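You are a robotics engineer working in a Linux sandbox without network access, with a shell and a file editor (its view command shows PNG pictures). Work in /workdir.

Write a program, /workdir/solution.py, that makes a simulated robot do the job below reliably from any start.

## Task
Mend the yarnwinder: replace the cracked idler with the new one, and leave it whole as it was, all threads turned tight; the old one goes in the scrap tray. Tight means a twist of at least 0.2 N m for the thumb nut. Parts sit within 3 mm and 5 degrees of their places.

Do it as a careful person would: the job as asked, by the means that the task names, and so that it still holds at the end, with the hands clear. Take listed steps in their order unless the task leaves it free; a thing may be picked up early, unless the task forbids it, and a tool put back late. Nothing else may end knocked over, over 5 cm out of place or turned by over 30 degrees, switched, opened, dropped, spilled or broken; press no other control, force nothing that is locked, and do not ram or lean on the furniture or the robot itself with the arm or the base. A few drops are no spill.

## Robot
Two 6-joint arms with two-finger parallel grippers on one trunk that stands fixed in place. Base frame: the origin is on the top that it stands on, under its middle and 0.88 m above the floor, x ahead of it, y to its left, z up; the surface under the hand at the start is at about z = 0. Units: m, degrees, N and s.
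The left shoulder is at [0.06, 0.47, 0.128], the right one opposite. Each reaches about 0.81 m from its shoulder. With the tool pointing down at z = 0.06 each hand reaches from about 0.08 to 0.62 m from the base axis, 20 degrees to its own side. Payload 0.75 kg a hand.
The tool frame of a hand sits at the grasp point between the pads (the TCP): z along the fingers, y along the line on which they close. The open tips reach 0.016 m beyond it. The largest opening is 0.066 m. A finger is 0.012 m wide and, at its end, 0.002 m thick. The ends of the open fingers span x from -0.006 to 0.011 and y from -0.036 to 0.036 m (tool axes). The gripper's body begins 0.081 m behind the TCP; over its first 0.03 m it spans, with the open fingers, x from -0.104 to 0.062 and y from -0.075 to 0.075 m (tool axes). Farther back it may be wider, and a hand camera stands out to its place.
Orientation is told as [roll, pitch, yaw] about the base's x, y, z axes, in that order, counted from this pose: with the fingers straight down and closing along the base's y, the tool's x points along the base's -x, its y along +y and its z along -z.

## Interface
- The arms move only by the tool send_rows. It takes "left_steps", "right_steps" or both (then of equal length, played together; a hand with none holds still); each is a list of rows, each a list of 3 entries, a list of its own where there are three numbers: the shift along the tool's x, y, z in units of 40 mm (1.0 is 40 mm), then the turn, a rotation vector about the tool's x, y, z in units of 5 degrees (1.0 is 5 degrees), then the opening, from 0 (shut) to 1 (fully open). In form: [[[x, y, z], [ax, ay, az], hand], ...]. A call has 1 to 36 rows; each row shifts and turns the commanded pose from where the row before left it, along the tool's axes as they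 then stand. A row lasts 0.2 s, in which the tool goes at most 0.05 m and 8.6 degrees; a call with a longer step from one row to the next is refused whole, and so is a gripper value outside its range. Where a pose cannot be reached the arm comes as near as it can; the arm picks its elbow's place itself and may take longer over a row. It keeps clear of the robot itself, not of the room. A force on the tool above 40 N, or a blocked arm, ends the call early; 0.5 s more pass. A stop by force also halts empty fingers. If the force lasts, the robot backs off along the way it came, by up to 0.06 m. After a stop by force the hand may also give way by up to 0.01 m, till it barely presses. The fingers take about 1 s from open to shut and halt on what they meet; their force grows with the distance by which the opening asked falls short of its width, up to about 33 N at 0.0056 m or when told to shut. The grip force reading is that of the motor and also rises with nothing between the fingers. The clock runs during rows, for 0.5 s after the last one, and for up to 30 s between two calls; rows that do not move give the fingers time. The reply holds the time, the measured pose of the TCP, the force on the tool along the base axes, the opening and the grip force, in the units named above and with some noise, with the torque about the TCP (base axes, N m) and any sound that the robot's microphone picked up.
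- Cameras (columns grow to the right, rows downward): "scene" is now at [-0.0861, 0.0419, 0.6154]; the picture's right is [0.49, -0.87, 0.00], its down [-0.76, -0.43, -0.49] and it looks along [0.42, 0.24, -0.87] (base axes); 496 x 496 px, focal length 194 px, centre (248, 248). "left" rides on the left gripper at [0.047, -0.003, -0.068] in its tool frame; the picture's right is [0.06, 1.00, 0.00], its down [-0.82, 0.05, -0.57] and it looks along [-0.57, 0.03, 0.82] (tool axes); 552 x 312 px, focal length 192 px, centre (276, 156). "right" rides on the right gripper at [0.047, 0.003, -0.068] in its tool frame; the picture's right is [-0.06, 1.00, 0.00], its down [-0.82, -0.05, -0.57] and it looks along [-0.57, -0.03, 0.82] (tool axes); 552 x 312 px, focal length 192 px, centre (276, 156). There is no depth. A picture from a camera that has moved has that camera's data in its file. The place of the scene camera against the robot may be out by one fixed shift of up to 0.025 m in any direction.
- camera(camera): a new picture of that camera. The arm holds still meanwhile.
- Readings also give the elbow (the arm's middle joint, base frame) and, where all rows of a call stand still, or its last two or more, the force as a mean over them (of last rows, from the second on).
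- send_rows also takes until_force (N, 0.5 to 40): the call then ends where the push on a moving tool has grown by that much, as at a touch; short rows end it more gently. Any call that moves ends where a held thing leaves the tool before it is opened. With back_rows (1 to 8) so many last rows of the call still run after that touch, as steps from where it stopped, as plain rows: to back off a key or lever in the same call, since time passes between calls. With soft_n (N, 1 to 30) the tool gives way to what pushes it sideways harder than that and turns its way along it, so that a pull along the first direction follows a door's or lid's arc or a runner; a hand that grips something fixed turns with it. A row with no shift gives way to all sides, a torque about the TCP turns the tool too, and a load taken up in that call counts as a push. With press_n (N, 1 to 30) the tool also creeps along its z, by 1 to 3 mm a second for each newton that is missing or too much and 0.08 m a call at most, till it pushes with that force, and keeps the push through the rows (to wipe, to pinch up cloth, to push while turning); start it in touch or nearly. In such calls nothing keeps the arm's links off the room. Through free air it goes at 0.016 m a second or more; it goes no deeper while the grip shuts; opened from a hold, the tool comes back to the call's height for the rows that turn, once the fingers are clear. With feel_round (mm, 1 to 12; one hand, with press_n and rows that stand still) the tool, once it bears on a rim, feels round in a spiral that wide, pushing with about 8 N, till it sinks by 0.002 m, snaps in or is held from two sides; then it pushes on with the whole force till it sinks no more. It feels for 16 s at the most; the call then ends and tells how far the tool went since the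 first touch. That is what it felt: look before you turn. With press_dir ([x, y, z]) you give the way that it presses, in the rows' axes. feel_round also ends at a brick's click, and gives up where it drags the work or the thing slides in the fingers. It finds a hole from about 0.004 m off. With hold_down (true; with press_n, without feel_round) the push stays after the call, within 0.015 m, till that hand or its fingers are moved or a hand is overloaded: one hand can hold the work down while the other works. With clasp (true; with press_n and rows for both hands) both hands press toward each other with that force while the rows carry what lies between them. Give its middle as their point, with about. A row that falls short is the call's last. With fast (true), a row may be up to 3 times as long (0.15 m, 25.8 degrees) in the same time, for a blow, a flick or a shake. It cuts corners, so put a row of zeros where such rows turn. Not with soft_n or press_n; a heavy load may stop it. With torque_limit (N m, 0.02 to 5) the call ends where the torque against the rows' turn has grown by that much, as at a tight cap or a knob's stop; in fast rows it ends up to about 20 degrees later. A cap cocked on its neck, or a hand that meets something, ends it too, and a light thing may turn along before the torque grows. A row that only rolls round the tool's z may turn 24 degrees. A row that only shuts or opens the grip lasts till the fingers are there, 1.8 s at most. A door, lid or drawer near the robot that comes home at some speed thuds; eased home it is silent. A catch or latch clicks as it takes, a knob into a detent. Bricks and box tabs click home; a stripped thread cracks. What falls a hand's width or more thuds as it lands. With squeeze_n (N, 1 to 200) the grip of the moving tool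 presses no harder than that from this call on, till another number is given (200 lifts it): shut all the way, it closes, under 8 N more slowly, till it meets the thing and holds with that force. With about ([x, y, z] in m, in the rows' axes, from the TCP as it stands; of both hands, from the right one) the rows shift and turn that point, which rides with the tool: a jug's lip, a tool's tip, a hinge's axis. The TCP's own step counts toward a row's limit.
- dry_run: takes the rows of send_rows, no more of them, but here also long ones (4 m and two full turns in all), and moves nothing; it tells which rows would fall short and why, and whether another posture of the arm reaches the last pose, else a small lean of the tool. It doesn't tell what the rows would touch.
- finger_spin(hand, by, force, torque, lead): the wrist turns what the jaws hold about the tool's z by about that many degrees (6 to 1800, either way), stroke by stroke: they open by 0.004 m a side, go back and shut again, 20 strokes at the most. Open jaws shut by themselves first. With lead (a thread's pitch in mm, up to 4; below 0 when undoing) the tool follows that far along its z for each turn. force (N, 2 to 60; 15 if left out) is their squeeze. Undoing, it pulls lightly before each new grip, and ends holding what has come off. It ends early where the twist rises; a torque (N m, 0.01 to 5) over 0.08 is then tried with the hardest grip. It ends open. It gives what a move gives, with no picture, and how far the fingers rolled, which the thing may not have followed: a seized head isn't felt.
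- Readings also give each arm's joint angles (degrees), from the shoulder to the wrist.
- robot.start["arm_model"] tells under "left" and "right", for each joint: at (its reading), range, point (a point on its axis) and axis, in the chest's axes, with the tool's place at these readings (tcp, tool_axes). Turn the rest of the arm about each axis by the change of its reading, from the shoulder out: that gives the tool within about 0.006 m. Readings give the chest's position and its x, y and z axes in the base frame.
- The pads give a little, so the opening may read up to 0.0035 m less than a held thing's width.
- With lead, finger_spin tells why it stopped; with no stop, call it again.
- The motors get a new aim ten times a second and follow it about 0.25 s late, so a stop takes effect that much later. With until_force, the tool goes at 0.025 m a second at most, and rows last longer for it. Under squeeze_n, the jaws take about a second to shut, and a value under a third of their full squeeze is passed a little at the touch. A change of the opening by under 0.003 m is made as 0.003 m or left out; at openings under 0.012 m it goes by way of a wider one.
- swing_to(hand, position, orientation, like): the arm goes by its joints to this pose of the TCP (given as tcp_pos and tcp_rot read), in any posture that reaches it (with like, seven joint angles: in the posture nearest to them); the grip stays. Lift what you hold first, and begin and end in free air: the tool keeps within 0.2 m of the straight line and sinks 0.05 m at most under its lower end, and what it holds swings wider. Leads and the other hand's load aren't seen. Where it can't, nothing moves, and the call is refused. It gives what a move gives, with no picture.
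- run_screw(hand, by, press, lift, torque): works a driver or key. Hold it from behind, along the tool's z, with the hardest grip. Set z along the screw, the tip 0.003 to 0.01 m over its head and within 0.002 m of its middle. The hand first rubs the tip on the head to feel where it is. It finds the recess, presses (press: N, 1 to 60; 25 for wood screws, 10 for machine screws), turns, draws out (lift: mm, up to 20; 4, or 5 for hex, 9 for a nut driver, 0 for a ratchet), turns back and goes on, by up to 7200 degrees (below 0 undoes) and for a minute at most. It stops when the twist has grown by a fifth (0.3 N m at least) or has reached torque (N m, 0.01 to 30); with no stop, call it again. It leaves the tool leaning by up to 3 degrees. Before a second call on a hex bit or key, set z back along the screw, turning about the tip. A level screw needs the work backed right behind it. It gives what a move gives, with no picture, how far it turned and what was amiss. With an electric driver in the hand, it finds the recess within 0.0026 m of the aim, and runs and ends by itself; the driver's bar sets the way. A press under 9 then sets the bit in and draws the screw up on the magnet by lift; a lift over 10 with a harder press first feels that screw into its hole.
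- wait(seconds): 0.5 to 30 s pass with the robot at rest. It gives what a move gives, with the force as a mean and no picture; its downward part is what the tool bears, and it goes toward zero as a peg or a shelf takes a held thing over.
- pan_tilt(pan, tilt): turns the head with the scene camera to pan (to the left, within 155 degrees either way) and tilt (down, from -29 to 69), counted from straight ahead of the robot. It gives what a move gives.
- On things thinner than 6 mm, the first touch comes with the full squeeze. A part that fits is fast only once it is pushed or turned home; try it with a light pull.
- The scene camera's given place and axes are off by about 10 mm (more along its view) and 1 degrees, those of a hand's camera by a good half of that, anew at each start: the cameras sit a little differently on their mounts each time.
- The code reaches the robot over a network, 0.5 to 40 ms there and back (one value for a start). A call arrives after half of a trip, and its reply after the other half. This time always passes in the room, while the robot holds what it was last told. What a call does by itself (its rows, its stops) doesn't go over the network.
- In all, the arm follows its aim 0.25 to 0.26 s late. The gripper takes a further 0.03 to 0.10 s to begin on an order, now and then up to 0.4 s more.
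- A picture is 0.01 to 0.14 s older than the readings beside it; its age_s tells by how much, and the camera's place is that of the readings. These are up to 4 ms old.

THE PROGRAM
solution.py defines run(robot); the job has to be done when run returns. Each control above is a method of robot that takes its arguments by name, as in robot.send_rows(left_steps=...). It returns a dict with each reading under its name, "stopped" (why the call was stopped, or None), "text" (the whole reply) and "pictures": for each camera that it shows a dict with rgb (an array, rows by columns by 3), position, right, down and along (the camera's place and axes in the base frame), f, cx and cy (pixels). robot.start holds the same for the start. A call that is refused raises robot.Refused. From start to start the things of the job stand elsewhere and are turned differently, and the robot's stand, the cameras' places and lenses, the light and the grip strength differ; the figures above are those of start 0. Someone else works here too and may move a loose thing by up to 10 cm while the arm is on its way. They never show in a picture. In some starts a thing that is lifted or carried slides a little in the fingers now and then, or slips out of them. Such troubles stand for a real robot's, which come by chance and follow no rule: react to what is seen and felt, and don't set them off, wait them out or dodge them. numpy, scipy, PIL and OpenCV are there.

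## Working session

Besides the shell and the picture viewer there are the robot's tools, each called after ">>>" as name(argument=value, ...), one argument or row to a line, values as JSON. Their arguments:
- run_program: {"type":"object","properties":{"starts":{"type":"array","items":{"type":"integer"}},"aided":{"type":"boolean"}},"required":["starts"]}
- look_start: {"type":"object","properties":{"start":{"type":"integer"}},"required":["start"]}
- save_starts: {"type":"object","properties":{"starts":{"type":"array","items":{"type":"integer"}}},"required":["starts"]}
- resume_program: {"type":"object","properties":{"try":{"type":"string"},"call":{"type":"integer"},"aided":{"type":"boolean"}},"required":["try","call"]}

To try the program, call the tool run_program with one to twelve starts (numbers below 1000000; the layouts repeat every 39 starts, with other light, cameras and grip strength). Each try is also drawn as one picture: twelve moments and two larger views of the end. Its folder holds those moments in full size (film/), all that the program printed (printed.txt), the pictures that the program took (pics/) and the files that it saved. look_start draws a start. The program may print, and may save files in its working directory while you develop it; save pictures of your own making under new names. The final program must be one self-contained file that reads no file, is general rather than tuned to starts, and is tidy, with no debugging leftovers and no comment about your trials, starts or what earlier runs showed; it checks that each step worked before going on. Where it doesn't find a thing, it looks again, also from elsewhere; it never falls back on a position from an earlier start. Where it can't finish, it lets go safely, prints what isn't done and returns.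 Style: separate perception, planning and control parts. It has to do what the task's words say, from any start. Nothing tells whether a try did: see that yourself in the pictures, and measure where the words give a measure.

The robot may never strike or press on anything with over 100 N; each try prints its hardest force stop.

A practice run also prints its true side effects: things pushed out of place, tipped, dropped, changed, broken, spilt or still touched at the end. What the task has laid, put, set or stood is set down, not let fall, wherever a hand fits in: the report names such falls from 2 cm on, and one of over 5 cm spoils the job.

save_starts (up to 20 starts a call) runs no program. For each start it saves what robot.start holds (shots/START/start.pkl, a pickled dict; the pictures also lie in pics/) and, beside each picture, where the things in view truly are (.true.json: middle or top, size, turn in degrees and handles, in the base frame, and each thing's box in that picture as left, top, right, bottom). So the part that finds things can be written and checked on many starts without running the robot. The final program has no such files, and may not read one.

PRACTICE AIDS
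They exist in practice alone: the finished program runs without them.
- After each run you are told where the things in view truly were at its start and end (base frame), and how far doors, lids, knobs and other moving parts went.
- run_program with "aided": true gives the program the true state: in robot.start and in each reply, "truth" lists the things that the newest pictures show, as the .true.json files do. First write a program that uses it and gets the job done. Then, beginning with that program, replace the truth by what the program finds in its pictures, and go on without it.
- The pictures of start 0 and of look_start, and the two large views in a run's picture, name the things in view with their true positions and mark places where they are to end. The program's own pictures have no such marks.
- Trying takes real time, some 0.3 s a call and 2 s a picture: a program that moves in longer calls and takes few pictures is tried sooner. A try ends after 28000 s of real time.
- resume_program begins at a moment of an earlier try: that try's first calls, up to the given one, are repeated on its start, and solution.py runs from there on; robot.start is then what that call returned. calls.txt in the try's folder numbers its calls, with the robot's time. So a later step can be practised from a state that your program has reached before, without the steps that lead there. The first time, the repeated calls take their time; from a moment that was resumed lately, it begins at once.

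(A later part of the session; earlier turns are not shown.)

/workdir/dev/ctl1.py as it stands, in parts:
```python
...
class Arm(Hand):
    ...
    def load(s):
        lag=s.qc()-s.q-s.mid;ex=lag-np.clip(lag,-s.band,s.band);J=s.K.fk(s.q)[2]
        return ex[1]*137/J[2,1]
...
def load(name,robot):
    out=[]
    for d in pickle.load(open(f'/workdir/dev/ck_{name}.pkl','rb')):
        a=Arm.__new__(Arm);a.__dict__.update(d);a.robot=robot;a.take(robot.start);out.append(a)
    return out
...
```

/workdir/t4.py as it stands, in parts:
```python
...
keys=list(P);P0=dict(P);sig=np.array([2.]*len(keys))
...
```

```bash
cd /workdir; cat src/c_pictures.py src/d_world.py
```

```text
# ======================================================================================================
# Perception: pictures
# ======================================================================================================

GAMMA = 2.2


def shade(rgb):
    """Two hue numbers and a brightness, each in units of its usual scatter on one paint."""
    log = np.log(np.asarray(rgb, np.float32) + 25)
    return np.stack([(log[..., 0] - log[..., 1]) / 0.17, (log[..., 2] - log[..., 1]) / 0.09, log.mean(-1) / 0.35], -1)


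SHADES = shade(list(PAINTS.values()))


def likeness(shades, paints):
    return 1 / (1 + ((shades - SHADES[paints]) ** 2).sum(-1) / 2)


class Picture:
    """A picture, with its colours balanced on the table top."""

    def __init__(self, shot, camera):
        self.camera, self.focal = camera, shot["f"]
        self.centre = np.array([shot["cx"], shot["cy"]]) - 0.5
        rgb = shot["rgb"].astype(np.float32)
        self.size = np.array(rgb.shape[1::-1])
        table = (np.abs(shade(rgb) - SHADES[PAINT["table"]]) < (1.6, 2.2, 1.5)).all(-1)
        if table.mean() > 0.02:
            rgb *= (PAINTS["table"] / np.median(rgb[table], axis=0)).astype(np.float32)
        self.light, self.shades = (rgb / 255) ** GAMMA, shade(rgb)

    def pixels(self, points):
        return self.focal * points[..., :2] / np.maximum(points[..., 2:], 1) + self.centre

    def rays(self, pixels):
        return np.c_[(pixels - self.centre) / self.focal, np.ones(len(pixels))]

    def shows(self, pixels, border=0):
        return ((pixels >= border) & (pixels <= self.size - 1 - border)).all(-1)

    def shades_at(self, pixels):
        columns, rows = np.moveaxis(np.clip(pixels.round().astype(int), 0, self.size - 1), -1, 0)
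        return self.shades[rows, columns]

    def match(self, points, paints):
        """Scores each row of points by how well the picture has their paints; rare paints count for more."""
        if len(paints) > 300:
            points, paints = points[:, ::2], paints[::2]
        pixels = self.pixels(carried(inverse(self.camera.pose), points))
        scores = np.exp(-0.5 * ((self.shades_at(pixels) - SHADES[paints]) ** 2).sum(-1))
        weights = 1 / np.sqrt(np.bincount(paints)[paints])
        return np.where(self.shows(pixels), scores, 0.2) @ weights / weights.sum()

    def find_edges(self, pixels, normals, paints, reach):
        """Seeks along each normal the border between the two paints: how far off it is, and how sure."""
        steps = np.arange(-np.ceil(reach.max()) - 3, np.ceil(reach.max()) + 3.1, 0.5)
        lines, across = pixels[:, None] + steps[:, None] * normals[:, None], normals[:, None, ::-1] * (1, -1)
        profile = sum(cv2.remap(self.light, (lines + k * across).astype(np.float32), None, cv2.INTER_LINEAR,
                                borderMode=cv2.BORDER_REPLICATE) for k in (-1, 0, 1)) / 3
        near, far, steps = profile[:, 1:-9], profile[:, 9:-1], steps[5:-5]
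        change = np.linalg.norm(far - near, axis=-1, keepdims=True) + 1e-6
        slopes = profile[:, 4:] - profile[:, :-4]
        before, here, after = [(slopes[:, k:k + len(steps)] * (far - near) / change).sum(-1) for k in (2, 3, 4)]

        near, far = 255 * near ** (1 / GAMMA), 255 * far ** (1 / GAMMA)
        contrast = np.maximum(np.linalg.norm(far - near, axis=-1) * here / change[..., 0], 0)
        near, far = shade(near), shade(far)
        match = likeness(near, paints[:, :1]) * likeness(far, paints[:, 1:])
        expected = (SHADES[paints[:, 1]] - SHADES[paints[:, 0]])[:, None]
        sense = ((far - near) * expected).sum(-1) / (
            np.linalg.norm(far - near, axis=-1) * np.linalg.norm(expected, axis=-1) + 1e-9)
        score = contrast / (contrast + 15) * match * sense * np.exp(-0.5 * (steps / reach[:, None]) ** 2)
        score *= (here >= before) & (here > after) & (sense > 0.3) & (np.abs(steps) <= reach[:, None] + 0.5)

        best = np.arange(len(pixels)), score.argmax(1)
        offset = steps[best[1]] + 0.25 * (before - after)[best] / np.minimum((before + after - 2 * here)[best], -1e-6)
        weight = (score[best] > 0.04) * np.minimum(1, 4 * match[best]) / (1 + (20 / (contrast[best] + 1e-6)) ** 2)
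        return np.where(weight > 0, offset, 0), weight


def cast(bodies, rays):
    """Depth, paint and body index (-1: none) where each ray first meets the (pose, solids) bodies."""
    depth, paint, index = np.full(len(rays), np.inf), np.full(len(rays), PAINT["table"]), np.full(len(rays), -1)
    directions = rays / np.linalg.norm(rays, axis=1, keepdims=True)
    for number, (pose, solids) in enumerate(bodies):
        eye = inverse(pose)[:3, 3]
        for solid in solids:
            middle = solid.corners.mean(0)
            radius, middle = np.linalg.norm(solid.corners - middle, axis=1).max(), carried(pose, middle)
            near = np.flatnonzero(middle @ middle - (directions @ middle) ** 2 < radius ** 2)
            if len(near):
                hits, paints = solid.hit(eye, rays[near] @ pose[:3, :3])
                first = hits < depth[near]
                depth[near[first]], paint[near[first]], index[near[first]] = hits[first], paints[first], number
    return depth, paint, index


def visible_edges(picture, bodies, sought):
    """Edge points of the sought bodies that show clearly: body index, point, normal, paint on either side."""
    index, samples = [], []
    for number in sought:
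        pose, solids = bodies[number]
        spacing = np.clip(np.linalg.norm(pose[:3, 3]) / 60, 1.5, 5)
        local = np.vstack([solid.edges(inverse(pose)[:3, 3], spacing) for solid in solids])
        samples.append(np.c_[carried(pose, local[:, :3]), local[:, 3:] @ pose[:3, :3].T])
        index += [number] * len(local)
    samples = np.vstack(samples)
    inside = (samples[:, 2] > 15) & picture.shows(picture.pixels(samples[:, :3]), 4)
    index, points, tangents = np.array(index)[inside], samples[inside, :3], samples[inside, 3:]
    normals = (tangents[:, :2] * points[:, 2:] - points[:, :2] * tangents[:, 2:])[:, ::-1] * (-1, 1)
    normals /= np.linalg.norm(normals, axis=1, keepdims=True) + 1e-12
    probes = np.vstack([picture.pixels(points) + side * normals for side in (0, -0.7, 0.7, -2.5, 2.5)])
    depth, paint, _ = [part.reshape(5, -1) for part in cast(bodies, picture.rays(probes))]
    clear = (depth[0] > points[:, 2] - 2) & (paint[1] != paint[2]) & (paint[1:3] == paint[3:5]).all(0)
    clear &= (paint[1:3] != PAINT["any"]).all(0)
    return index[clear], points[clear], normals[clear], paint[1:3].T[clear]


# ======================================================================================================
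# Perception: where everything is
# ======================================================================================================

def spread(xy=0.0, z=0.0, tilt=0.0, yaw=0.0):
    """Standard deviations of a pose, from mm and degrees."""
    return np.array([xy, xy, z, *np.radians([tilt, tilt, yaw])])


class Thing:
    """A rigid part with its pose on a parent, or on the table where it has none."""

    def __init__(self, name, slot):
        self.name, self.slot, self.solids = name, slot, SHAPES.get(name, [])
        self.parent = self.local = None

    @property
    def known(self):
        return self.local is not None and (self.parent is None or self.parent.known)

    @property
    def pose(self):
        return self.local if self.parent is None else self.parent.pose @ self.local

    def seen_from(self, other):
        return inverse(other.pose) @ self.pose

    def rides_on(self, other):
        return self is other or self.parent is not None and self.parent.rides_on(other)


class World:
    """A Kalman filter over the poses of the things and cameras and the errors of the arm's joints."""

    def __init__(self, chain, head_pose):
        names = ["hand", "camera", "head", *SHAPES]
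        self.things = [Thing(name, slice(6 * k, 6 * k + 6)) for k, name in enumerate(names, 1)]
        (self.hand, self.camera, self.head, self.base, self.cover, self.crank, self.cone, self.nut,
         self.old, self.new, self.tray) = self.things
        self.chain, self.joints, self.width = chain, None, None
        self.bias, self.sag = np.zeros(6), np.zeros(6)      # joint errors; sag adds to them under the works
        self.covariance = np.zeros((6 * len(names) + 6,) * 2)
        self.loosen(self.hand, np.radians([1.5, 1.5, 1.5, 3, 3, 3]))
        self.covariance[:6, :6] = np.diag(np.radians([0.05, 0.4, 0.4, 0.2, 0.4, 0.1]) ** 2)
        self.put(self.camera, self.hand, CAMERA_MOUNT, spread(5, 5, 0.5, 0.5))
        self.put(self.head, None, head_pose, spread(14, 14, 1, 1))

    @property
    def laden(self):
        return self.cover.parent is self.hand

    @property
    def joint_error(self):
        return self.bias + self.laden * self.sag

    def arm_moved(self, joints, width):
        if self.joints is not None:
            moved = np.abs(joints - self.joints)
            self.loosen(self.hand, np.radians(0.15) * np.sqrt(moved + 0.5 * moved[1:5].max()))
        if width != self.width:
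            self.hand.solids = finger_shape(width)
        self.joints, self.width = joints, width
        self.hand.local = self.chain.pose(joints + self.joint_error)

    def put(self, thing, parent, local, deviations):
        """Starts the estimate of a thing afresh."""
        thing.parent, thing.local = parent, local
        self.covariance[thing.slot] = self.covariance[:, thing.slot] = 0
        self.loosen(thing, deviations)

    def attach(self, thing, parent, deviations):
        self.put(thing, parent, thing.seen_from(parent), deviations)

    def loosen(self, thing, deviations):
        self.covariance[thing.slot, thing.slot] += np.diag(np.square(deviations))

    def twists(self, thing):
        """How the thing moves with each of the filter's numbers."""
        twists = np.zeros((6, len(self.covariance)))
        while thing not in (None, self.hand):
            rot, pos = thing.pose[:3, :3], thing.pose[:3, 3]
            twists[:, thing.slot] = np.block([[rot, np.cross(pos, rot.T).T], [np.zeros((3, 3)), rot]])
            thing = thing.parent
        if thing is self.hand:
            twists[:, thing.slot] = self.chain.forward(self.joints + self.joint_error)[1]
            twists[:, :6] = self.laden * twists[:, thing.slot]
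        return twists

    def shift(self, step):
        self.sag += step[:6]
        self.bias += step[self.hand.slot]
        self.hand.local = self.chain.pose(self.joints + self.joint_error)
        for thing in self.things[1:]:
            if thing.known:
                thing.local = nudged(thing.local, step[thing.slot])

    def scene(self, camera):
        """The known things, and their (pose, solids) in the camera's frame."""
        things = [thing for thing in self.things if thing.known and thing.solids]
        return things, [(thing.seen_from(camera), thing.solids) for thing in things]

    def fit(self, picture, sought, reaches=(12, 8, 5, 3, 2, 2)):
        """Corrects the estimates by the edges of the sought things. Tells what share of each one's was found."""
        prior, total = self.covariance, np.zeros(len(self.covariance))
        gain, shares = prior, dict.fromkeys(sought, 0.0)
        for most in reaches:
            things, bodies = self.scene(picture.camera)
            index, points, normals, paints = visible_edges(picture, bodies, [things.index(t) for t in sought])
            if not len(index):
                break
            eye = picture.camera.pose
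            slope = np.c_[normals, -(normals * points[:, :2]).sum(1) / points[:, 2]] * picture.focal / points[:, 2:]
            slope = slope @ eye[:3, :3].T
            wrenches, jacobian = np.c_[slope, np.cross(carried(eye, points), slope)], np.zeros((len(index), len(prior)))
            for thing in sought:
                own = index == things.index(thing)
                jacobian[own] = wrenches[own] @ (self.twists(thing) - self.twists(picture.camera))
            reach = np.minimum(most, 2 + 3 * np.sqrt(np.maximum((jacobian @ prior * jacobian).sum(1), 0)))
            offsets, sureness = picture.find_edges(picture.pixels(points), normals, paints, reach)
            step = np.zeros(len(prior))
            for turn in range(4):
                weights = sureness / (1 + ((offsets - jacobian @ step) / max(0.6, most / (3 + turn))) ** 2) ** 2
                information = jacobian.T @ (jacobian * weights[:, None])
                gain = np.linalg.solve(np.eye(len(prior)) + prior @ information, prior)
                step = gain @ (jacobian.T @ (weights * offsets) + information @ total) - total
            self.shift(step)
            total += step
            found = (sureness > 0.2) & (np.abs(offsets - jacobian @ step) < 1)
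            shares = {t: found[index == things.index(t)].sum() / max(8, (index == things.index(t)).sum()) for t in sought}
        self.covariance = (gain + gain.T) / 2
        return shares

    def appearance(self, picture, thing, pose=None):
        """Points of the thing, its riders and the table around it, as the camera should see them, with their paints.

        Given a pose, the thing is taken to stand there, and nothing else to hide it.
        """
        eye = picture.camera.pose
        things, bodies = self.scene(picture.camera)
        if pose is not None:
            things = [other for other in things if other.rides_on(thing)]
            bodies = [(inverse(eye) @ pose @ other.seen_from(thing), other.solids) for other in things]
        own = np.array([other.rides_on(thing) for other in things] + [False])
        corners = picture.pixels(np.vstack([carried(place, solid.corners) for (place, solids), mine in zip(bodies, own)
                                            for solid in solids if mine]))
        low, high = np.clip([corners.min(0), corners.max(0)], -picture.size / 2, 1.5 * picture.size)
        step = max(np.sqrt(np.prod(high - low)) / 26, 0.5)
        columns, rows = [np.arange(start - 3 * step, end + 3 * step, step) for start, end in zip(low, high)]
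        rays = picture.rays(grid(columns, rows))
        depth, paints, index = cast(bodies, rays)
        rays = rays @ eye[:3, :3].T
        around = cv2.dilate(own[index].reshape(len(rows), -1).astype(np.uint8), np.ones((5, 5))).ravel() > 0
        keep = (own[index] | around & (index < 0) & (rays[:, 2] < 0)) & (paints != PAINT["any"])
        depth = np.where(index < 0, -eye[2, 3] / np.minimum(rays[:, 2], -1e-6), depth)
        return eye[:3, 3] + (rays * depth[:, None])[keep], paints[keep]

    def agreement(self, picture, thing):
        """How well the colours agree, from 0 to 1, with the thing's being where it is thought to be."""
        points, paints = self.appearance(picture, thing)
        inside = picture.shows(picture.pixels(carried(inverse(picture.camera.pose), points)))
        return picture.match(points[None, inside], paints[inside])[0] if inside.sum() > 20 else 0.0

    def scan(self, picture, thing, centre, reach, step, yaws):
        """The best (score, pose) for the thing within reach of centre, at any of these yaws."""
        shifts = grid(*[np.arange(-reach, reach + 1e-6, step)] * 2)
        shifts, best = np.c_[shifts, np.zeros(len(shifts))], (0.0, flat(*centre))
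        for yaw in yaws:
            points, paints = self.appearance(picture, thing, flat(*centre, yaw=yaw))
            if len(points) > 20:
                scores = picture.match(points + shifts[:, None], paints)
                if scores.max() > best[0]:
                    best = scores.max(), flat(*(centre + shifts[scores.argmax(), :2]), yaw=yaw)
        return best

    def search(self, picture, thing, centres, yaws):
        """The likeliest (score, pose) pairs for a thing on the table within 60 mm of any of the centres."""
        rough = [self.scan(picture, thing, centre, 60, 4 if len(yaws) == 1 else 7.5, yaws) for centre in centres]
        rough.sort(key=lambda found: -found[0])
        turns = [0] if len(yaws) == 1 else np.arange(-9, 10, 3)
        fine = [self.scan(picture, thing, pose[:2, 3], 9, 1.5, yaw_of(pose) + np.array(turns)) for _, pose in rough[:4]]
        return sorted(fine, key=lambda found: -found[0])
```

```bash
cd /workdir; cat src/f_arm.py dev/drive.py solution.py t1.py
```

```text
# ======================================================================================================
# Control: the arm
# ======================================================================================================

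def pose_read(reply, side):
    rot = Rotation.from_euler("xyz", reply[side + "_tcp_rot"], degrees=True).as_matrix()
    return frame(rot, 1000 * np.array(reply[side + "_tcp_pos"])) @ FINGERS_DOWN


def camera_pose(shot):
    rot = Rotation.from_matrix(np.transpose([shot["right"], shot["down"], shot["along"]])).as_matrix()
    return frame(rot, 1000 * np.array(shot["position"]))


class Arm:
    """The left arm. Its soft joints trail their aim, by friction either way and by a droop that is learnt."""

    FRICTION = np.radians([0.13, 0.95, 0.55, 0.12, 0.25, 0.1])

    def __init__(self, robot, world):
        self.robot, self.world, self.chain = robot, world, world.chain
        self.droop, self.opening, self.stopped = np.zeros(6), 1.0, None
        self.read(robot.start)
        self.aim = self.chain.pose(self.joints)

    @property
    def pose(self):
        return self.world.hand.pose

    @property
    def lag(self):
        return self.chain.solve(self.aim, self.joints) - self.joints

    def read(self, reply):
        self.joints = self.chain.solve(pose_read(reply, "left"), np.radians(reply["left_joint angles"])[Chain.JOINTS])
        self.width, self.twist, self.stopped = 1000 * reply["left_width"], reply["left_torque"][2], reply["stopped"]
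        self.world.arm_moved(self.joints, self.width)
        if self.stopped:
            self.aim = self.chain.pose(self.joints)

    def joints_for(self, goal, near):
        return self.chain.solve(goal, near + self.world.joint_error) - self.world.joint_error

    def send(self, aims, openings=None):
        """Plays commanded poses, one a row, until a call is stopped."""
        rows = list(zip(aims, openings or [self.opening] * len(aims)))
        for first in range(0, len(rows), 36):
            steps = []
            for aim, self.opening in rows[first:first + 36]:
                step, self.aim = step_between(self.aim, aim), aim
                steps.append([(step[:3] / 40).tolist(), (np.degrees(step[3:]) / 5).tolist(), float(self.opening)])
            self.read(self.robot.send_rows(left_steps=steps))
            if self.stopped:
                break

    def swing(self, goal):
        joints = self.joints_for(goal, self.joints)
        aim = self.chain.pose(joints + self.droop)
        self.read(self.robot.swing_to(
            hand="left", position=(aim[:3, 3] / 1000).tolist(), like=np.insert(np.degrees(joints), 2, 0).tolist(),
            orientation=Rotation.from_matrix((aim @ FINGERS_DOWN)[:3, :3]).as_euler("xyz", degrees=True).tolist()))
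        if not self.stopped:
            self.aim = aim

    def follow(self, poses, free=True):
        """Leads the tool through the poses, aiming each joint past its place by its friction."""
        joints, sense, run, aims = self.joints, np.zeros(6), np.zeros(6), []
        for pose in poses:
            change = self.joints_for(pose, joints) - joints
            turning = np.where(np.abs(change) > np.radians(0.05) / len(poses), np.sign(change), sense)
            joints, sense, run = joints + change, turning, np.where(turning == sense, run, 0) + np.abs(change)
            aims.append(self.chain.pose(joints + self.droop + sense * self.FRICTION))
        self.send(aims)
        if free and not self.stopped:
            learnt = (run > np.radians(0.25)) & [False, True, True, False, False, False]
            self.droop += 0.6 * learnt * np.clip(self.lag - self.droop - sense * self.FRICTION, -0.008, 0.008)

    def move(self, goal, pace=25, free=True):
        self.follow(line_between(self.pose, goal, pace), free)

    def miss(self, goal):
        return step_between(goal, self.pose)

    def settle(self, goal, within=0.7):
        for _ in range(5):
            miss = self.miss(goal)
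            if np.linalg.norm(miss[:2]) < within and abs(miss[2]) < 1.5 and np.abs(miss[3:]).max() < np.radians(0.6):
                break
            self.move(goal)

    def relax(self):
        self.send([self.chain.pose(self.joints + self.droop)])

    def grip(self, opening):
        self.send([self.aim] * 4, [opening] * 4)


"""dev harness: builds sol.py from src/, records calls, replays logs"""
import sys,glob,pickle,os,numpy as np
np.set_printoptions(precision=2,suppress=True,linewidth=200)
def source(): return ''.join(open(f).read() for f in sorted(glob.glob('/workdir/src/*.py')))
def module():
    import types
    m=types.ModuleType('sol');sys.modules['sol']=m;src=source();path=f'/tmp/sol_{os.getpid()}.py';open(path,'w').write(src);exec(compile(src,path,'exec'),m.__dict__);return m
class Rec:
    def __init__(s,robot): s.r=robot; s.start=robot.start; s.Refused=robot.Refused; s.log=[('start',{},robot.start)]
    def __getattr__(s,n):
        f=getattr(s.r,n)
        def g(**kw):
            r=f(**kw); s.log.append((n,kw,r)); return r
        return g
    def save(s): pickle.dump(s.log,open('log.pkl','wb'))
def wrap(main):
    def run(robot):
        robot=Rec(robot)
        try: main(robot)
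        finally: robot.save()
    return run
def logof(run): return pickle.load(open(sorted(glob.glob(f'/workdir/runs/{run}*'))[0]+'/log.pkl','rb'))
def truth(r): return {t['name']:t for t in r.get('truth') or [] if 'centre' in t}
def overlay(S,w,pic,scale=2):
    import cv2
    im=cv2.resize(np.clip(255*pic.light**(1/2.2),0,255).astype(np.uint8)[:,:,::-1],None,fx=scale,fy=scale,interpolation=cv2.INTER_CUBIC)
    things,bodies=w.scene(pic.camera);idx,P,n,pa=S.visible_edges(pic,bodies,range(len(things)));uv=pic.pixels(P)
    off,wt=pic.find_edges(uv,n,pa,np.full(len(uv),2.5))
    for u,o,k,nn in zip(uv,off,wt,n):
        a=((u+.5)*scale).astype(int);cv2.circle(im,(int(a[0]),int(a[1])),1,(255,0,255) if k<=.2 else (0,255,255) if abs(o)<.6 else (0,0,255),-1)
    return np.ascontiguousarray(im[::-1,::-1]) if pic.camera is w.camera else im
def sheet(ims,cols,out='/workdir/v/a.png'):
    import cv2
    h=max(i.shape[0] for i in ims);wd=max(i.shape[1] for i in ims);ims=[cv2.copyMakeBorder(i,0,h-i.shape[0],0,wd-i.shape[1],0) for i in ims]
    while len(ims)%cols: ims.append(ims[0]*0)
    cv2.imwrite(out,np.vstack([np.hstack(ims[r:r+cols]) for r in range(0,len(ims),cols)]))
def assemble(S,w,W):
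    w.put(w.base,None,W,S.spread(30,0.1,0.05,10));w.put(w.cover,w.base,np.eye(4),S.spread(.3,.1,.1,.3))
    w.put(w.crank,w.cover,S.flat(S.DRIVE_X),S.spread(.4,.2,.5,2));w.put(w.cone,w.cover,S.flat(S.SPINDLE_X),S.spread(.4,.2,.5))
    w.put(w.nut,w.base,S.flat(z=55),S.spread(.1,.2));w.put(w.old,w.base,S.flat(z=27),S.spread(.1))
def tpose(S,t,dx=0): return S.flat(*np.array(t['centre'][:2])*1000,0,t['yaw'])@S.flat(dx)
import sys; sys.path.insert(0,'/workdir/dev')
from drive import *
S=module();globals().update({k:v for k,v in S.__dict__.items() if not k.startswith('__') and k!='run'})
@wrap
def run(robot):
    st=robot.start;t=truth(st)
    w=World(Chain(st['arm_model']['left'],st['chest position']),camera_pose(st['pictures']['scene']));a=Arm(robot,w)
    tp=lambda n,dx=0:flat(*np.array(t[n]['centre'][:2])*1000,0,t[n]['yaw'])@flat(dx)
    W=tp('wheel cover',5.5);Y=tp('scrap tray');N=tp('new idler');yaw=yaw_of(W)
    if st['right_tcp_pos'][1]>-.3: robot.swing_to(hand='right',position=[.3,-.42,.33],orientation=[0,0,0])
    cam=lambda:robot.camera(camera='left')
    a.swing(above(W,250));cam()
    out=[];q=a.joints.copy()
    for g in (1,-1,1,-1,1):
        c=a.joints+a.lag;e=q+a.droop+g*np.radians([1.5,2.5,2,1.5,1.5,1.5])
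        a.send([a.chain.pose(c+(e-c)*k/12) for k in range(1,13)]);out.append(np.degrees(a.lag))
    out=np.array(out);hi=out[[2,4]].mean(0);lo=out[[1,3]].mean(0);print('mid',(hi+lo)/2,'band',(hi-lo)/2,'rep',np.abs(out[2]-out[4]).max().round(2))
    for p in [above(W,230,yaw=40),above(W,230,yaw=-40),above(W,190,x=-60),above(W,150)]: a.move(p);cam()
    a.move(above(W,230))
    for P in (Y,N):
        P=flat(*P[:2,3],0,-40);a.move(above(P,230));cam();a.move(above(P,150));cam();a.move(above(P,110,yaw=-40));cam();a.move(above(P,230))
import sys,time,json; sys.path.insert(0,'dev')
from drive import *
S=module()
for k in range(int(sys.argv[1]),int(sys.argv[2])):
    st=pickle.load(open(f'shots/{k}/start.pkl','rb'));t={x['name']:x for x in json.load(open(f'shots/{k}/pics/000_scene.true.json'))['things'] if 'centre' in x}
    w=S.World(S.Chain(st['arm_model']['left'],st['chest position']),S.camera_pose(st['pictures']['scene']))
    pic=S.Picture(st['pictures']['scene'],w.head);assemble(S,w,np.eye(4));w.put(w.tray,None,np.eye(4),S.spread());w.put(w.new,None,np.eye(4),S.spread())
    C=S.grid(np.arange(120,481,120),np.arange(-60,541,120));out=f'{k:2d}';t0=time.time()
    for th,T,yaws in ((w.base,tpose(S,t['wheel cover'],5.5),range(0,360,15)),(w.tray,tpose(S,t['scrap tray']),range(0,180,15)),(w.new,tpose(S,t['new idler']),[0])):
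        f=w.search(pic,th,C,list(yaws));s,P=f[0];d=P[:2,3]-T[:2,3]
        other=[s for s,Q in f if np.linalg.norm(Q[:2,3]-T[:2,3])>60]
        out+=f" | {s:.2f} ({max(other+[0]):.2f}) {d[0]:4.0f} {d[1]:4.0f} {((S.yaw_of(P)-S.yaw_of(T)+90)%180-90)*(len(yaws)>1):3.0f}"
    print(out,round(time.time()-t0,1),flush=True)
```

```bash
cd /workdir; ls -la t*.py v | head -40; cat t4.py | head -60; ls shots | wc -l; cat shots/0/pics/000_scene.true.json | python3 -c "
import json,sys
d=json.load(sys.stdin)
for t in d['things']: print(t)"; python3 -c "
import pickle;s=pickle.load(open('shots/0/start.pkl','rb'));print(s.keys());print(s['text'][:600])"
```

```text
-rw-r--r-- 1 agent agent 1124 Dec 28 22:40 t1.py
-rw-r--r-- 1 agent agent 3206 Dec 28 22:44 t2.py
-rw-r--r-- 1 agent agent 2396 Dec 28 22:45 t3.py
-rw-r--r-- 1 agent agent 5141 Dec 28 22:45 t4.py
-rw-r--r-- 1 agent agent 1008 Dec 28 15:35 t5.py
-rw-r--r-- 1 agent agent  895 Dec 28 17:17 t6.py
-rw-r--r-- 1 agent agent  688 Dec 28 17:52 t7.py
-rw-r--r-- 1 agent agent  788 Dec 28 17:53 t8.py
-rw-r--r-- 1 agent agent  695 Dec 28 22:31 t9.py

v:
total 5312
drwxr-xr-x 2 agent agent    4096 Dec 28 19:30 .
drwxr-xr-x 9 agent agent    4096 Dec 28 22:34 ..
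-rw-r--r-- 1 agent agent 2266441 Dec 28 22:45 a.png
-rw-r--r-- 1 agent agent 3160885 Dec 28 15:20 b.png
import sys; sys.path.insert(0,'dev')
from drive import *
S=module();box,Round,spot=S.box,S.Round,S.spot
P=dict(bx0=-109.5,bx1=130.5,by=48,bh=24,p0=-98,p1=-90,p2=79,p3=87,py=26.5,pz=46,xd=-55.5,xs=47,br=4.4,cr=7,cz=27,cx0=-101.5,cx1=90.5,cy=27,c0=46,c1=55,ch=4.75,
 hr=11,hz=86,ay=7,az=80,kx=-47.5,kr=8.5,fr=24,f0=57,f1=60,r0=18,r1=14.8,zt=136,r2=12,z2=141,nr=13.4,nz=13.4,nh=4,ir=27,i0=2,i1=14,dr=18.6,dz=16,ih=4.8,tx=50,ty=37.5,tz=28,tx0=50,ty0=37.5,dr2=18.3,ir2=27)
def shapes(p):
    globals().update(p)
    idl=lambda a,b,ir,dr:[Round(0,(0,i0),(25,ir),a,edges=""),Round(0,(i0,i1),ir,a),Round(0,(i1,dz),(ir,25),a,edges=""),spot(0,dz,dr,b),spot(0,dz+.05,ih,"hole")]
    tray=[box((-44,44),(-31,31),(0,4),'tray',lines=())]
    for g in(-1,1):
        tray.append(S.Hull([(g*(x-d),y,z) for x,yy,z in((tx0,ty0,0),(tx,ty,tz)) for d in(0,4) for y in(2-yy,yy-2)],'tray',lines=[((g*x,12-37.5,z),(g*x,37.5-12,z)) for x,z in((tx0,0),(tx,tz))]))
        tray.append(S.Hull([(x,g*(y-d),z) for xx,y,z in((tx0,ty0,0),(tx,ty,tz)) for d in(0,4) for x in(2-xx,xx-2)],'tray',lines=[((-38,g*y,z),(38,g*y,z)) for y,z in((ty0,0),(ty,tz))]))
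    return {"base":[box((bx0,bx1),(-by,by),(0,bh),"base side","base"),box((p0,p1),(-py,py),(bh,pz),"base side","base"),box((p2,p3),(-py,py),(bh,pz),"base side","base"),spot(xd,bh,br,"black"),spot(xs,bh,br,"black"),Round(0,(bh,cz),cr,"brass",edges="foot top")]+S.SHAPES['base'][6:],
    "cover":[box((cx0,cx1),(-cy,cy),(c0,c1),"cover side","cover"),spot(0,c1,ch,"hole")],
    "crank":[Round(xd+55.5,(27,43),27,"any",edges=""),Round(xd+55.5,(56,hz),hr,"red side","red"),box((kx-8,0),(-ay,ay),(az,hz),"red side","red"),Round(kx,(hz,115),kr,"knob",edges="sides")],
    "cone":[Round(xs-47,(27,43),19,"any",edges=""),Round(xs-47,(f0,f1),fr,"cone"),Round(xs-47,(f1,65),(fr,r0),"cone",edges=""),Round(xs-47,(65,zt),(r0,r1),"cone"),Round(xs-47,(zt,z2),(r1,r2),"cone",edges="top")],
    "nut":[Round(0,(0,3.6),9,"any",edges=""),Round(0,(3.6,nz),nr,"any","brass",edges="top"),spot(0,nz,nh,"thread")],"old idler":idl('brown','yellow',ir2,dr2),"new idler":idl('black','white',ir,dr),"tray":tray}
V=[]
for i,(d,b,sub) in enumerate(pickle.load(open('/tmp/views.pkl','rb'))):
    if 22<=i<33: continue
    p=S.Picture.__new__(S.Picture);p.__dict__=d;V.append(dict(pic=p,T={n:T for n,T,_ in b},hand=b[0][2],sub=sub,x={}))
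keys=list(P);P0=dict(P);sig=np.array([2.]*len(keys))
for k in 'bx0 bx1 by cy cx0 cx1'.split(): sig[keys.index(k)]=.1
for k in 'c1 bh dz nz tz'.split(): sig[keys.index(k)]=.4
def local(M,n,eye,sp): return np.vstack([s.edges(eye,sp) for s in M[n]])[:,:3]
SG={'cam':S.spread(1,1,.4,.4),'base':S.spread(.01,.01,.01,.01),'cover':S.spread(.25,.05,.05,.2),'crank':S.spread(.3,.1,.3,1),'cone':S.spread(.3,.1,.3,.01),'nut':S.spread(.5,.3,.3,.01),'old idler':S.spread(.5,.2,.3,.01),'new idler':S.spread(.8,.4,.4,.01),'tray':S.spread(1,.02,.02,.5)}
for it in range(5):
    M=shapes(P);Ms=[shapes(dict(P,**{k:P[k]+1e-3})) for k in keys];nk=len(keys);Hs=np.zeros((nk,nk));gs=np.zeros(nk);allr={}
    for v in V:
        pic=v['pic'];names=list(v['T']);bodies=[(v['T'][n],v['hand'] if n=='hand' else M[n]) for n in names]
        idx,X,nn,pa=S.visible_edges(pic,bodies,[names.index(n) for n in v['sub']])
        if len(idx)<10: continue
        off,wt=pic.find_edges(pic.pixels(X),nn,pa,np.full(len(X),4. if it<2 else 2.))
        g=np.c_[nn,-(nn*X[:,:2]).sum(1)/X[:,2]]*pic.focal/X[:,2:];J=np.zeros((len(X),nk+6+6*len(v['sub'])));J[:,nk:nk+6]=np.c_[g,np.cross(X,g)]
        for j,n in enumerate(v['sub']):
            m=idx==names.index(n);T=v['T'][n]
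            if not m.any(): continue
            eye=S.inverse(T)[:3,3];sp=np.clip(np.linalg.norm(T[:3,3])/60,1.5,5);L=local(M,n,eye,sp);Xl=S.carried(S.inverse(T),X[m]);k=np.abs(Xl[:,None]-L).sum(-1).argmin(1);gl=g[m]@T[:3,:3]
            J[m,nk+6+6*j:nk+12+6*j]=np.c_[gl,np.cross(Xl,gl)]
            for q,MM in enumerate(Ms):
                if all(np.array_equal(a.corners,b.corners) for a,b in zip(MM[n],M[n])): continue
                L2=local(MM,n,eye,sp)
                if len(L2)==len(L): J[m,q]=((L2[k]-L[k])*gl).sum(1)/1e-3
            allr.setdefault(n,[]).extend(np.abs(off[m][wt[m]>.2]))
        W=np.diag(1/np.concatenate([SG['cam']]+[SG[n] for n in v['sub']])**2);x0=v.get('acc',np.zeros(len(W)))
        w=wt/(1+(off/(1.5 if it<2 else .7))**2)**2/.6**2;H=J.T@(J*w[:,None]);b=J.T@(w*off);Hi=np.linalg.inv(H[nk:,nk:]+W);b[nk:]-=W@x0
        Hs+=H[:nk,:nk]-H[:nk,nk:]@Hi@H[nk:,:nk];gs+=b[:nk]-H[:nk,nk:]@Hi@b[nk:];v['lin']=(Hi,b[nk:],H[nk:,:nk],x0)
    x=np.linalg.solve(Hs+np.diag(1/sig**2),gs-np.array([P[k]-P0[k] for k in keys])/sig**2)
    for k,d in zip(keys,x): P[k]+=d
    for v in V:
        if 'lin' not in v: continue
        Hi,b,Hc,x0=v['lin'];y=Hi@(b-Hc@x);v['acc']=x0+y;C=S.nudged(np.eye(4),y[:6])
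        for n in v['T']:
            if n!='hand': v['T'][n]=C@v['T'][n]
        for j,n in enumerate(v['sub']): v['T'][n]=S.nudged(v['T'][n],y[6+6*j:12+6*j])
    print({n:round(np.median(r),2) for n,r in allr.items()})
sd=np.sqrt(np.diag(np.linalg.inv(Hs+np.diag(1/sig**2))))
print(' '.join(f'{k}={P[k]:.2f}({s:.2f})' for k,s in zip(keys,sd)))
40
{'name': 'yarnwinder base', 'centre': [0.306, 0.093, 0.059], 'size': [0.24, 0.096, 0.117], 'yaw': -69.0, 'tilt': 0, 'foot_top_z': [0.0, 0.117], 'box': [258, 222, 331, 253]}
{'name': 'drive wheel', 'centre': [0.282, 0.155, 0.043], 'size': [0.054, 0.054, 0.068], 'yaw': -69.0, 'tilt': 1, 'foot_top_z': [0.009, 0.078]}
{'name': 'new idler', 'centre': [0.215, 0.28, 0.008], 'size': [0.054, 0.054, 0.016], 'yaw': -80.0, 'tilt': 0, 'foot_top_z': [0.0, 0.016], 'box': [229, 226, 243, 240]}
{'name': 'wheel cover', 'centre': [0.3, 0.108, 0.051], 'size': [0.192, 0.054, 0.009], 'yaw': -69.0, 'tilt': 0, 'foot_top_z': [0.046, 0.055], 'box': [261, 222, 316, 241]}
{'name': 'thumb nut', 'centre': [0.302, 0.103, 0.062], 'size': [0.028, 0.028, 0.014], 'yaw': -69.0, 'tilt': 0, 'foot_top_z': [0.055, 0.069], 'box': [287, 224, 295, 232]}
{'name': 'winder crank', 'centre': [0.274, 0.176, 0.087], 'size': [0.067, 0.022, 0.06], 'yaw': -69.0, 'tilt': 1, 'foot_top_z': [0.056, 0.117], 'box': [260, 213, 279, 229]}
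{'name': 'winding cone', 'centre': [0.319, 0.06, 0.099], 'size': [0.048, 0.046, 0.084], 'yaw': -69.0, 'tilt': 0, 'foot_top_z': [0.057, 0.141], 'box': [297, 213, 315, 236]}
{'name': 'cracked idler', 'centre': [0.302, 0.103, 0.035], 'size': [0.054, 0.054, 0.016], 'yaw': -69.0, 'tilt': 0, 'foot_top_z': [0.027, 0.043]}
{'name': 'scrap tray', 'top': [0.348, 0.327, 0.004], 'size': [0.092, 0.067], 'yaw': -82.0}
{'name': 'scrap tray', 'centre': [0.348, 0.327, 0.014], 'size': [0.1, 0.075, 0.028], 'yaw': -82.0, 'tilt': 0, 'foot_top_z': [0.0, 0.028], 'box': [229, 192, 257, 215]}
{'name': 'bag sealer plug', 'centre': [0.393, -0.57, 0.085], 'size': [0.036, 0.04, 0.043], 'yaw': -90.0, 'tilt': 90, 'foot_top_z': [0.065, 0.105]}
{'name': 'stapler arm', 'centre': [0.25, 0.499, 0.041], 'handles': [[0.25, 0.54, 0.056]], 'moves': 'turns', 'axis': [-1.0, 0.0, 0.0], 'pivot': [0.25, 0.441, 0.024], 'now': -0.0, 'shut_open': [0.0, 9.0], 'box': [178, 188, 210, 210]}
{'name': 'paste pot', 'centre': [0.51, 0.4, 0.015], 'size': [0.062, 0.062, 0.029], 'yaw': -90.0, 'tilt': 0, 'foot_top_z': [0.0, 0.029], 'box': [241, 166, 253, 181]}
{'name': 'stapler', 'centre': [0.25, 0.5, 0.016], 'size': [0.15, 0.038, 0.032], 'yaw': -90.0, 'tilt': 0, 'foot_top_z': [0.0, 0.032], 'box': [180, 197, 212, 215]}
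{'name': 'mount board card', 'centre': [0.45, 0.52, 0.002], 'size': [0.1, 0.11, 0.003], 'yaw': -90.0, 'tilt': 0, 'foot_top_z': [0.0, 0.003], 'box': [203, 164, 234, 186]}
{'name': 'kitchen scale tare button', 'centre': [0.214, -0.425, 0.019], 'handles': [[0.214, -0.425, 0.021]], 'moves': 'slides', 'axis': [0.0, 0.0, -1.0], 'now': -0.0, 'shut_open': [0.0, 0.002], 'box': [439, 332, 446, 338]}
dict_keys(['stopped', 'text', 'clock', 'left_tcp_pos', 'left_tcp_rot', 'left_ft_force', 'left_torque', 'left_width', 'left_grasp_force', 'left_joint angles', 'left_elbow', 'right_tcp_pos', 'right_tcp_rot', 'right_ft_force', 'right_torque', 'right_width', 'right_grasp_force', 'right_joint angles', 'right_elbow', 'chest position', 'chest axes', 'head pan, tilt', 'pictures', 'arm_model'])
clock: 0.0
left_tcp_pos: [0.3548, 0.3725, 0.2692]
left_tcp_rot: [0.2, 0.5, -0.1]
left_ft_force: [0.3, 0.2, -0.4]
left_torque: [0.06, 0.04, 0.04]
left_width: 0.0659
left_grasp_force: 0.1
left_joint angles: [18.3, -8.5, 0.0, 91.7, 0.0, 97.4, 18.2]
left_elbow: [0.074, 0.4649, 0.4341]
right_tcp_pos: [0.3006, -0.47, 0.3259]
right_tcp_rot: [-0.1, 0.4, -0.2]
right_ft_force: [0.0, -0.1, -0.7]
right_torque: [0.02, 0.02, 0.02]
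right_width: 0.0659
right_grasp_force: 0.1
right_joint angles: [0.0, -19.2, 0.0, 90.8, -0.1, 108.9, 0.1]
right_elbow: [0.0181, -0.4701, 0.4308]
chest position: [0.0001, 0.0002, 0.
```

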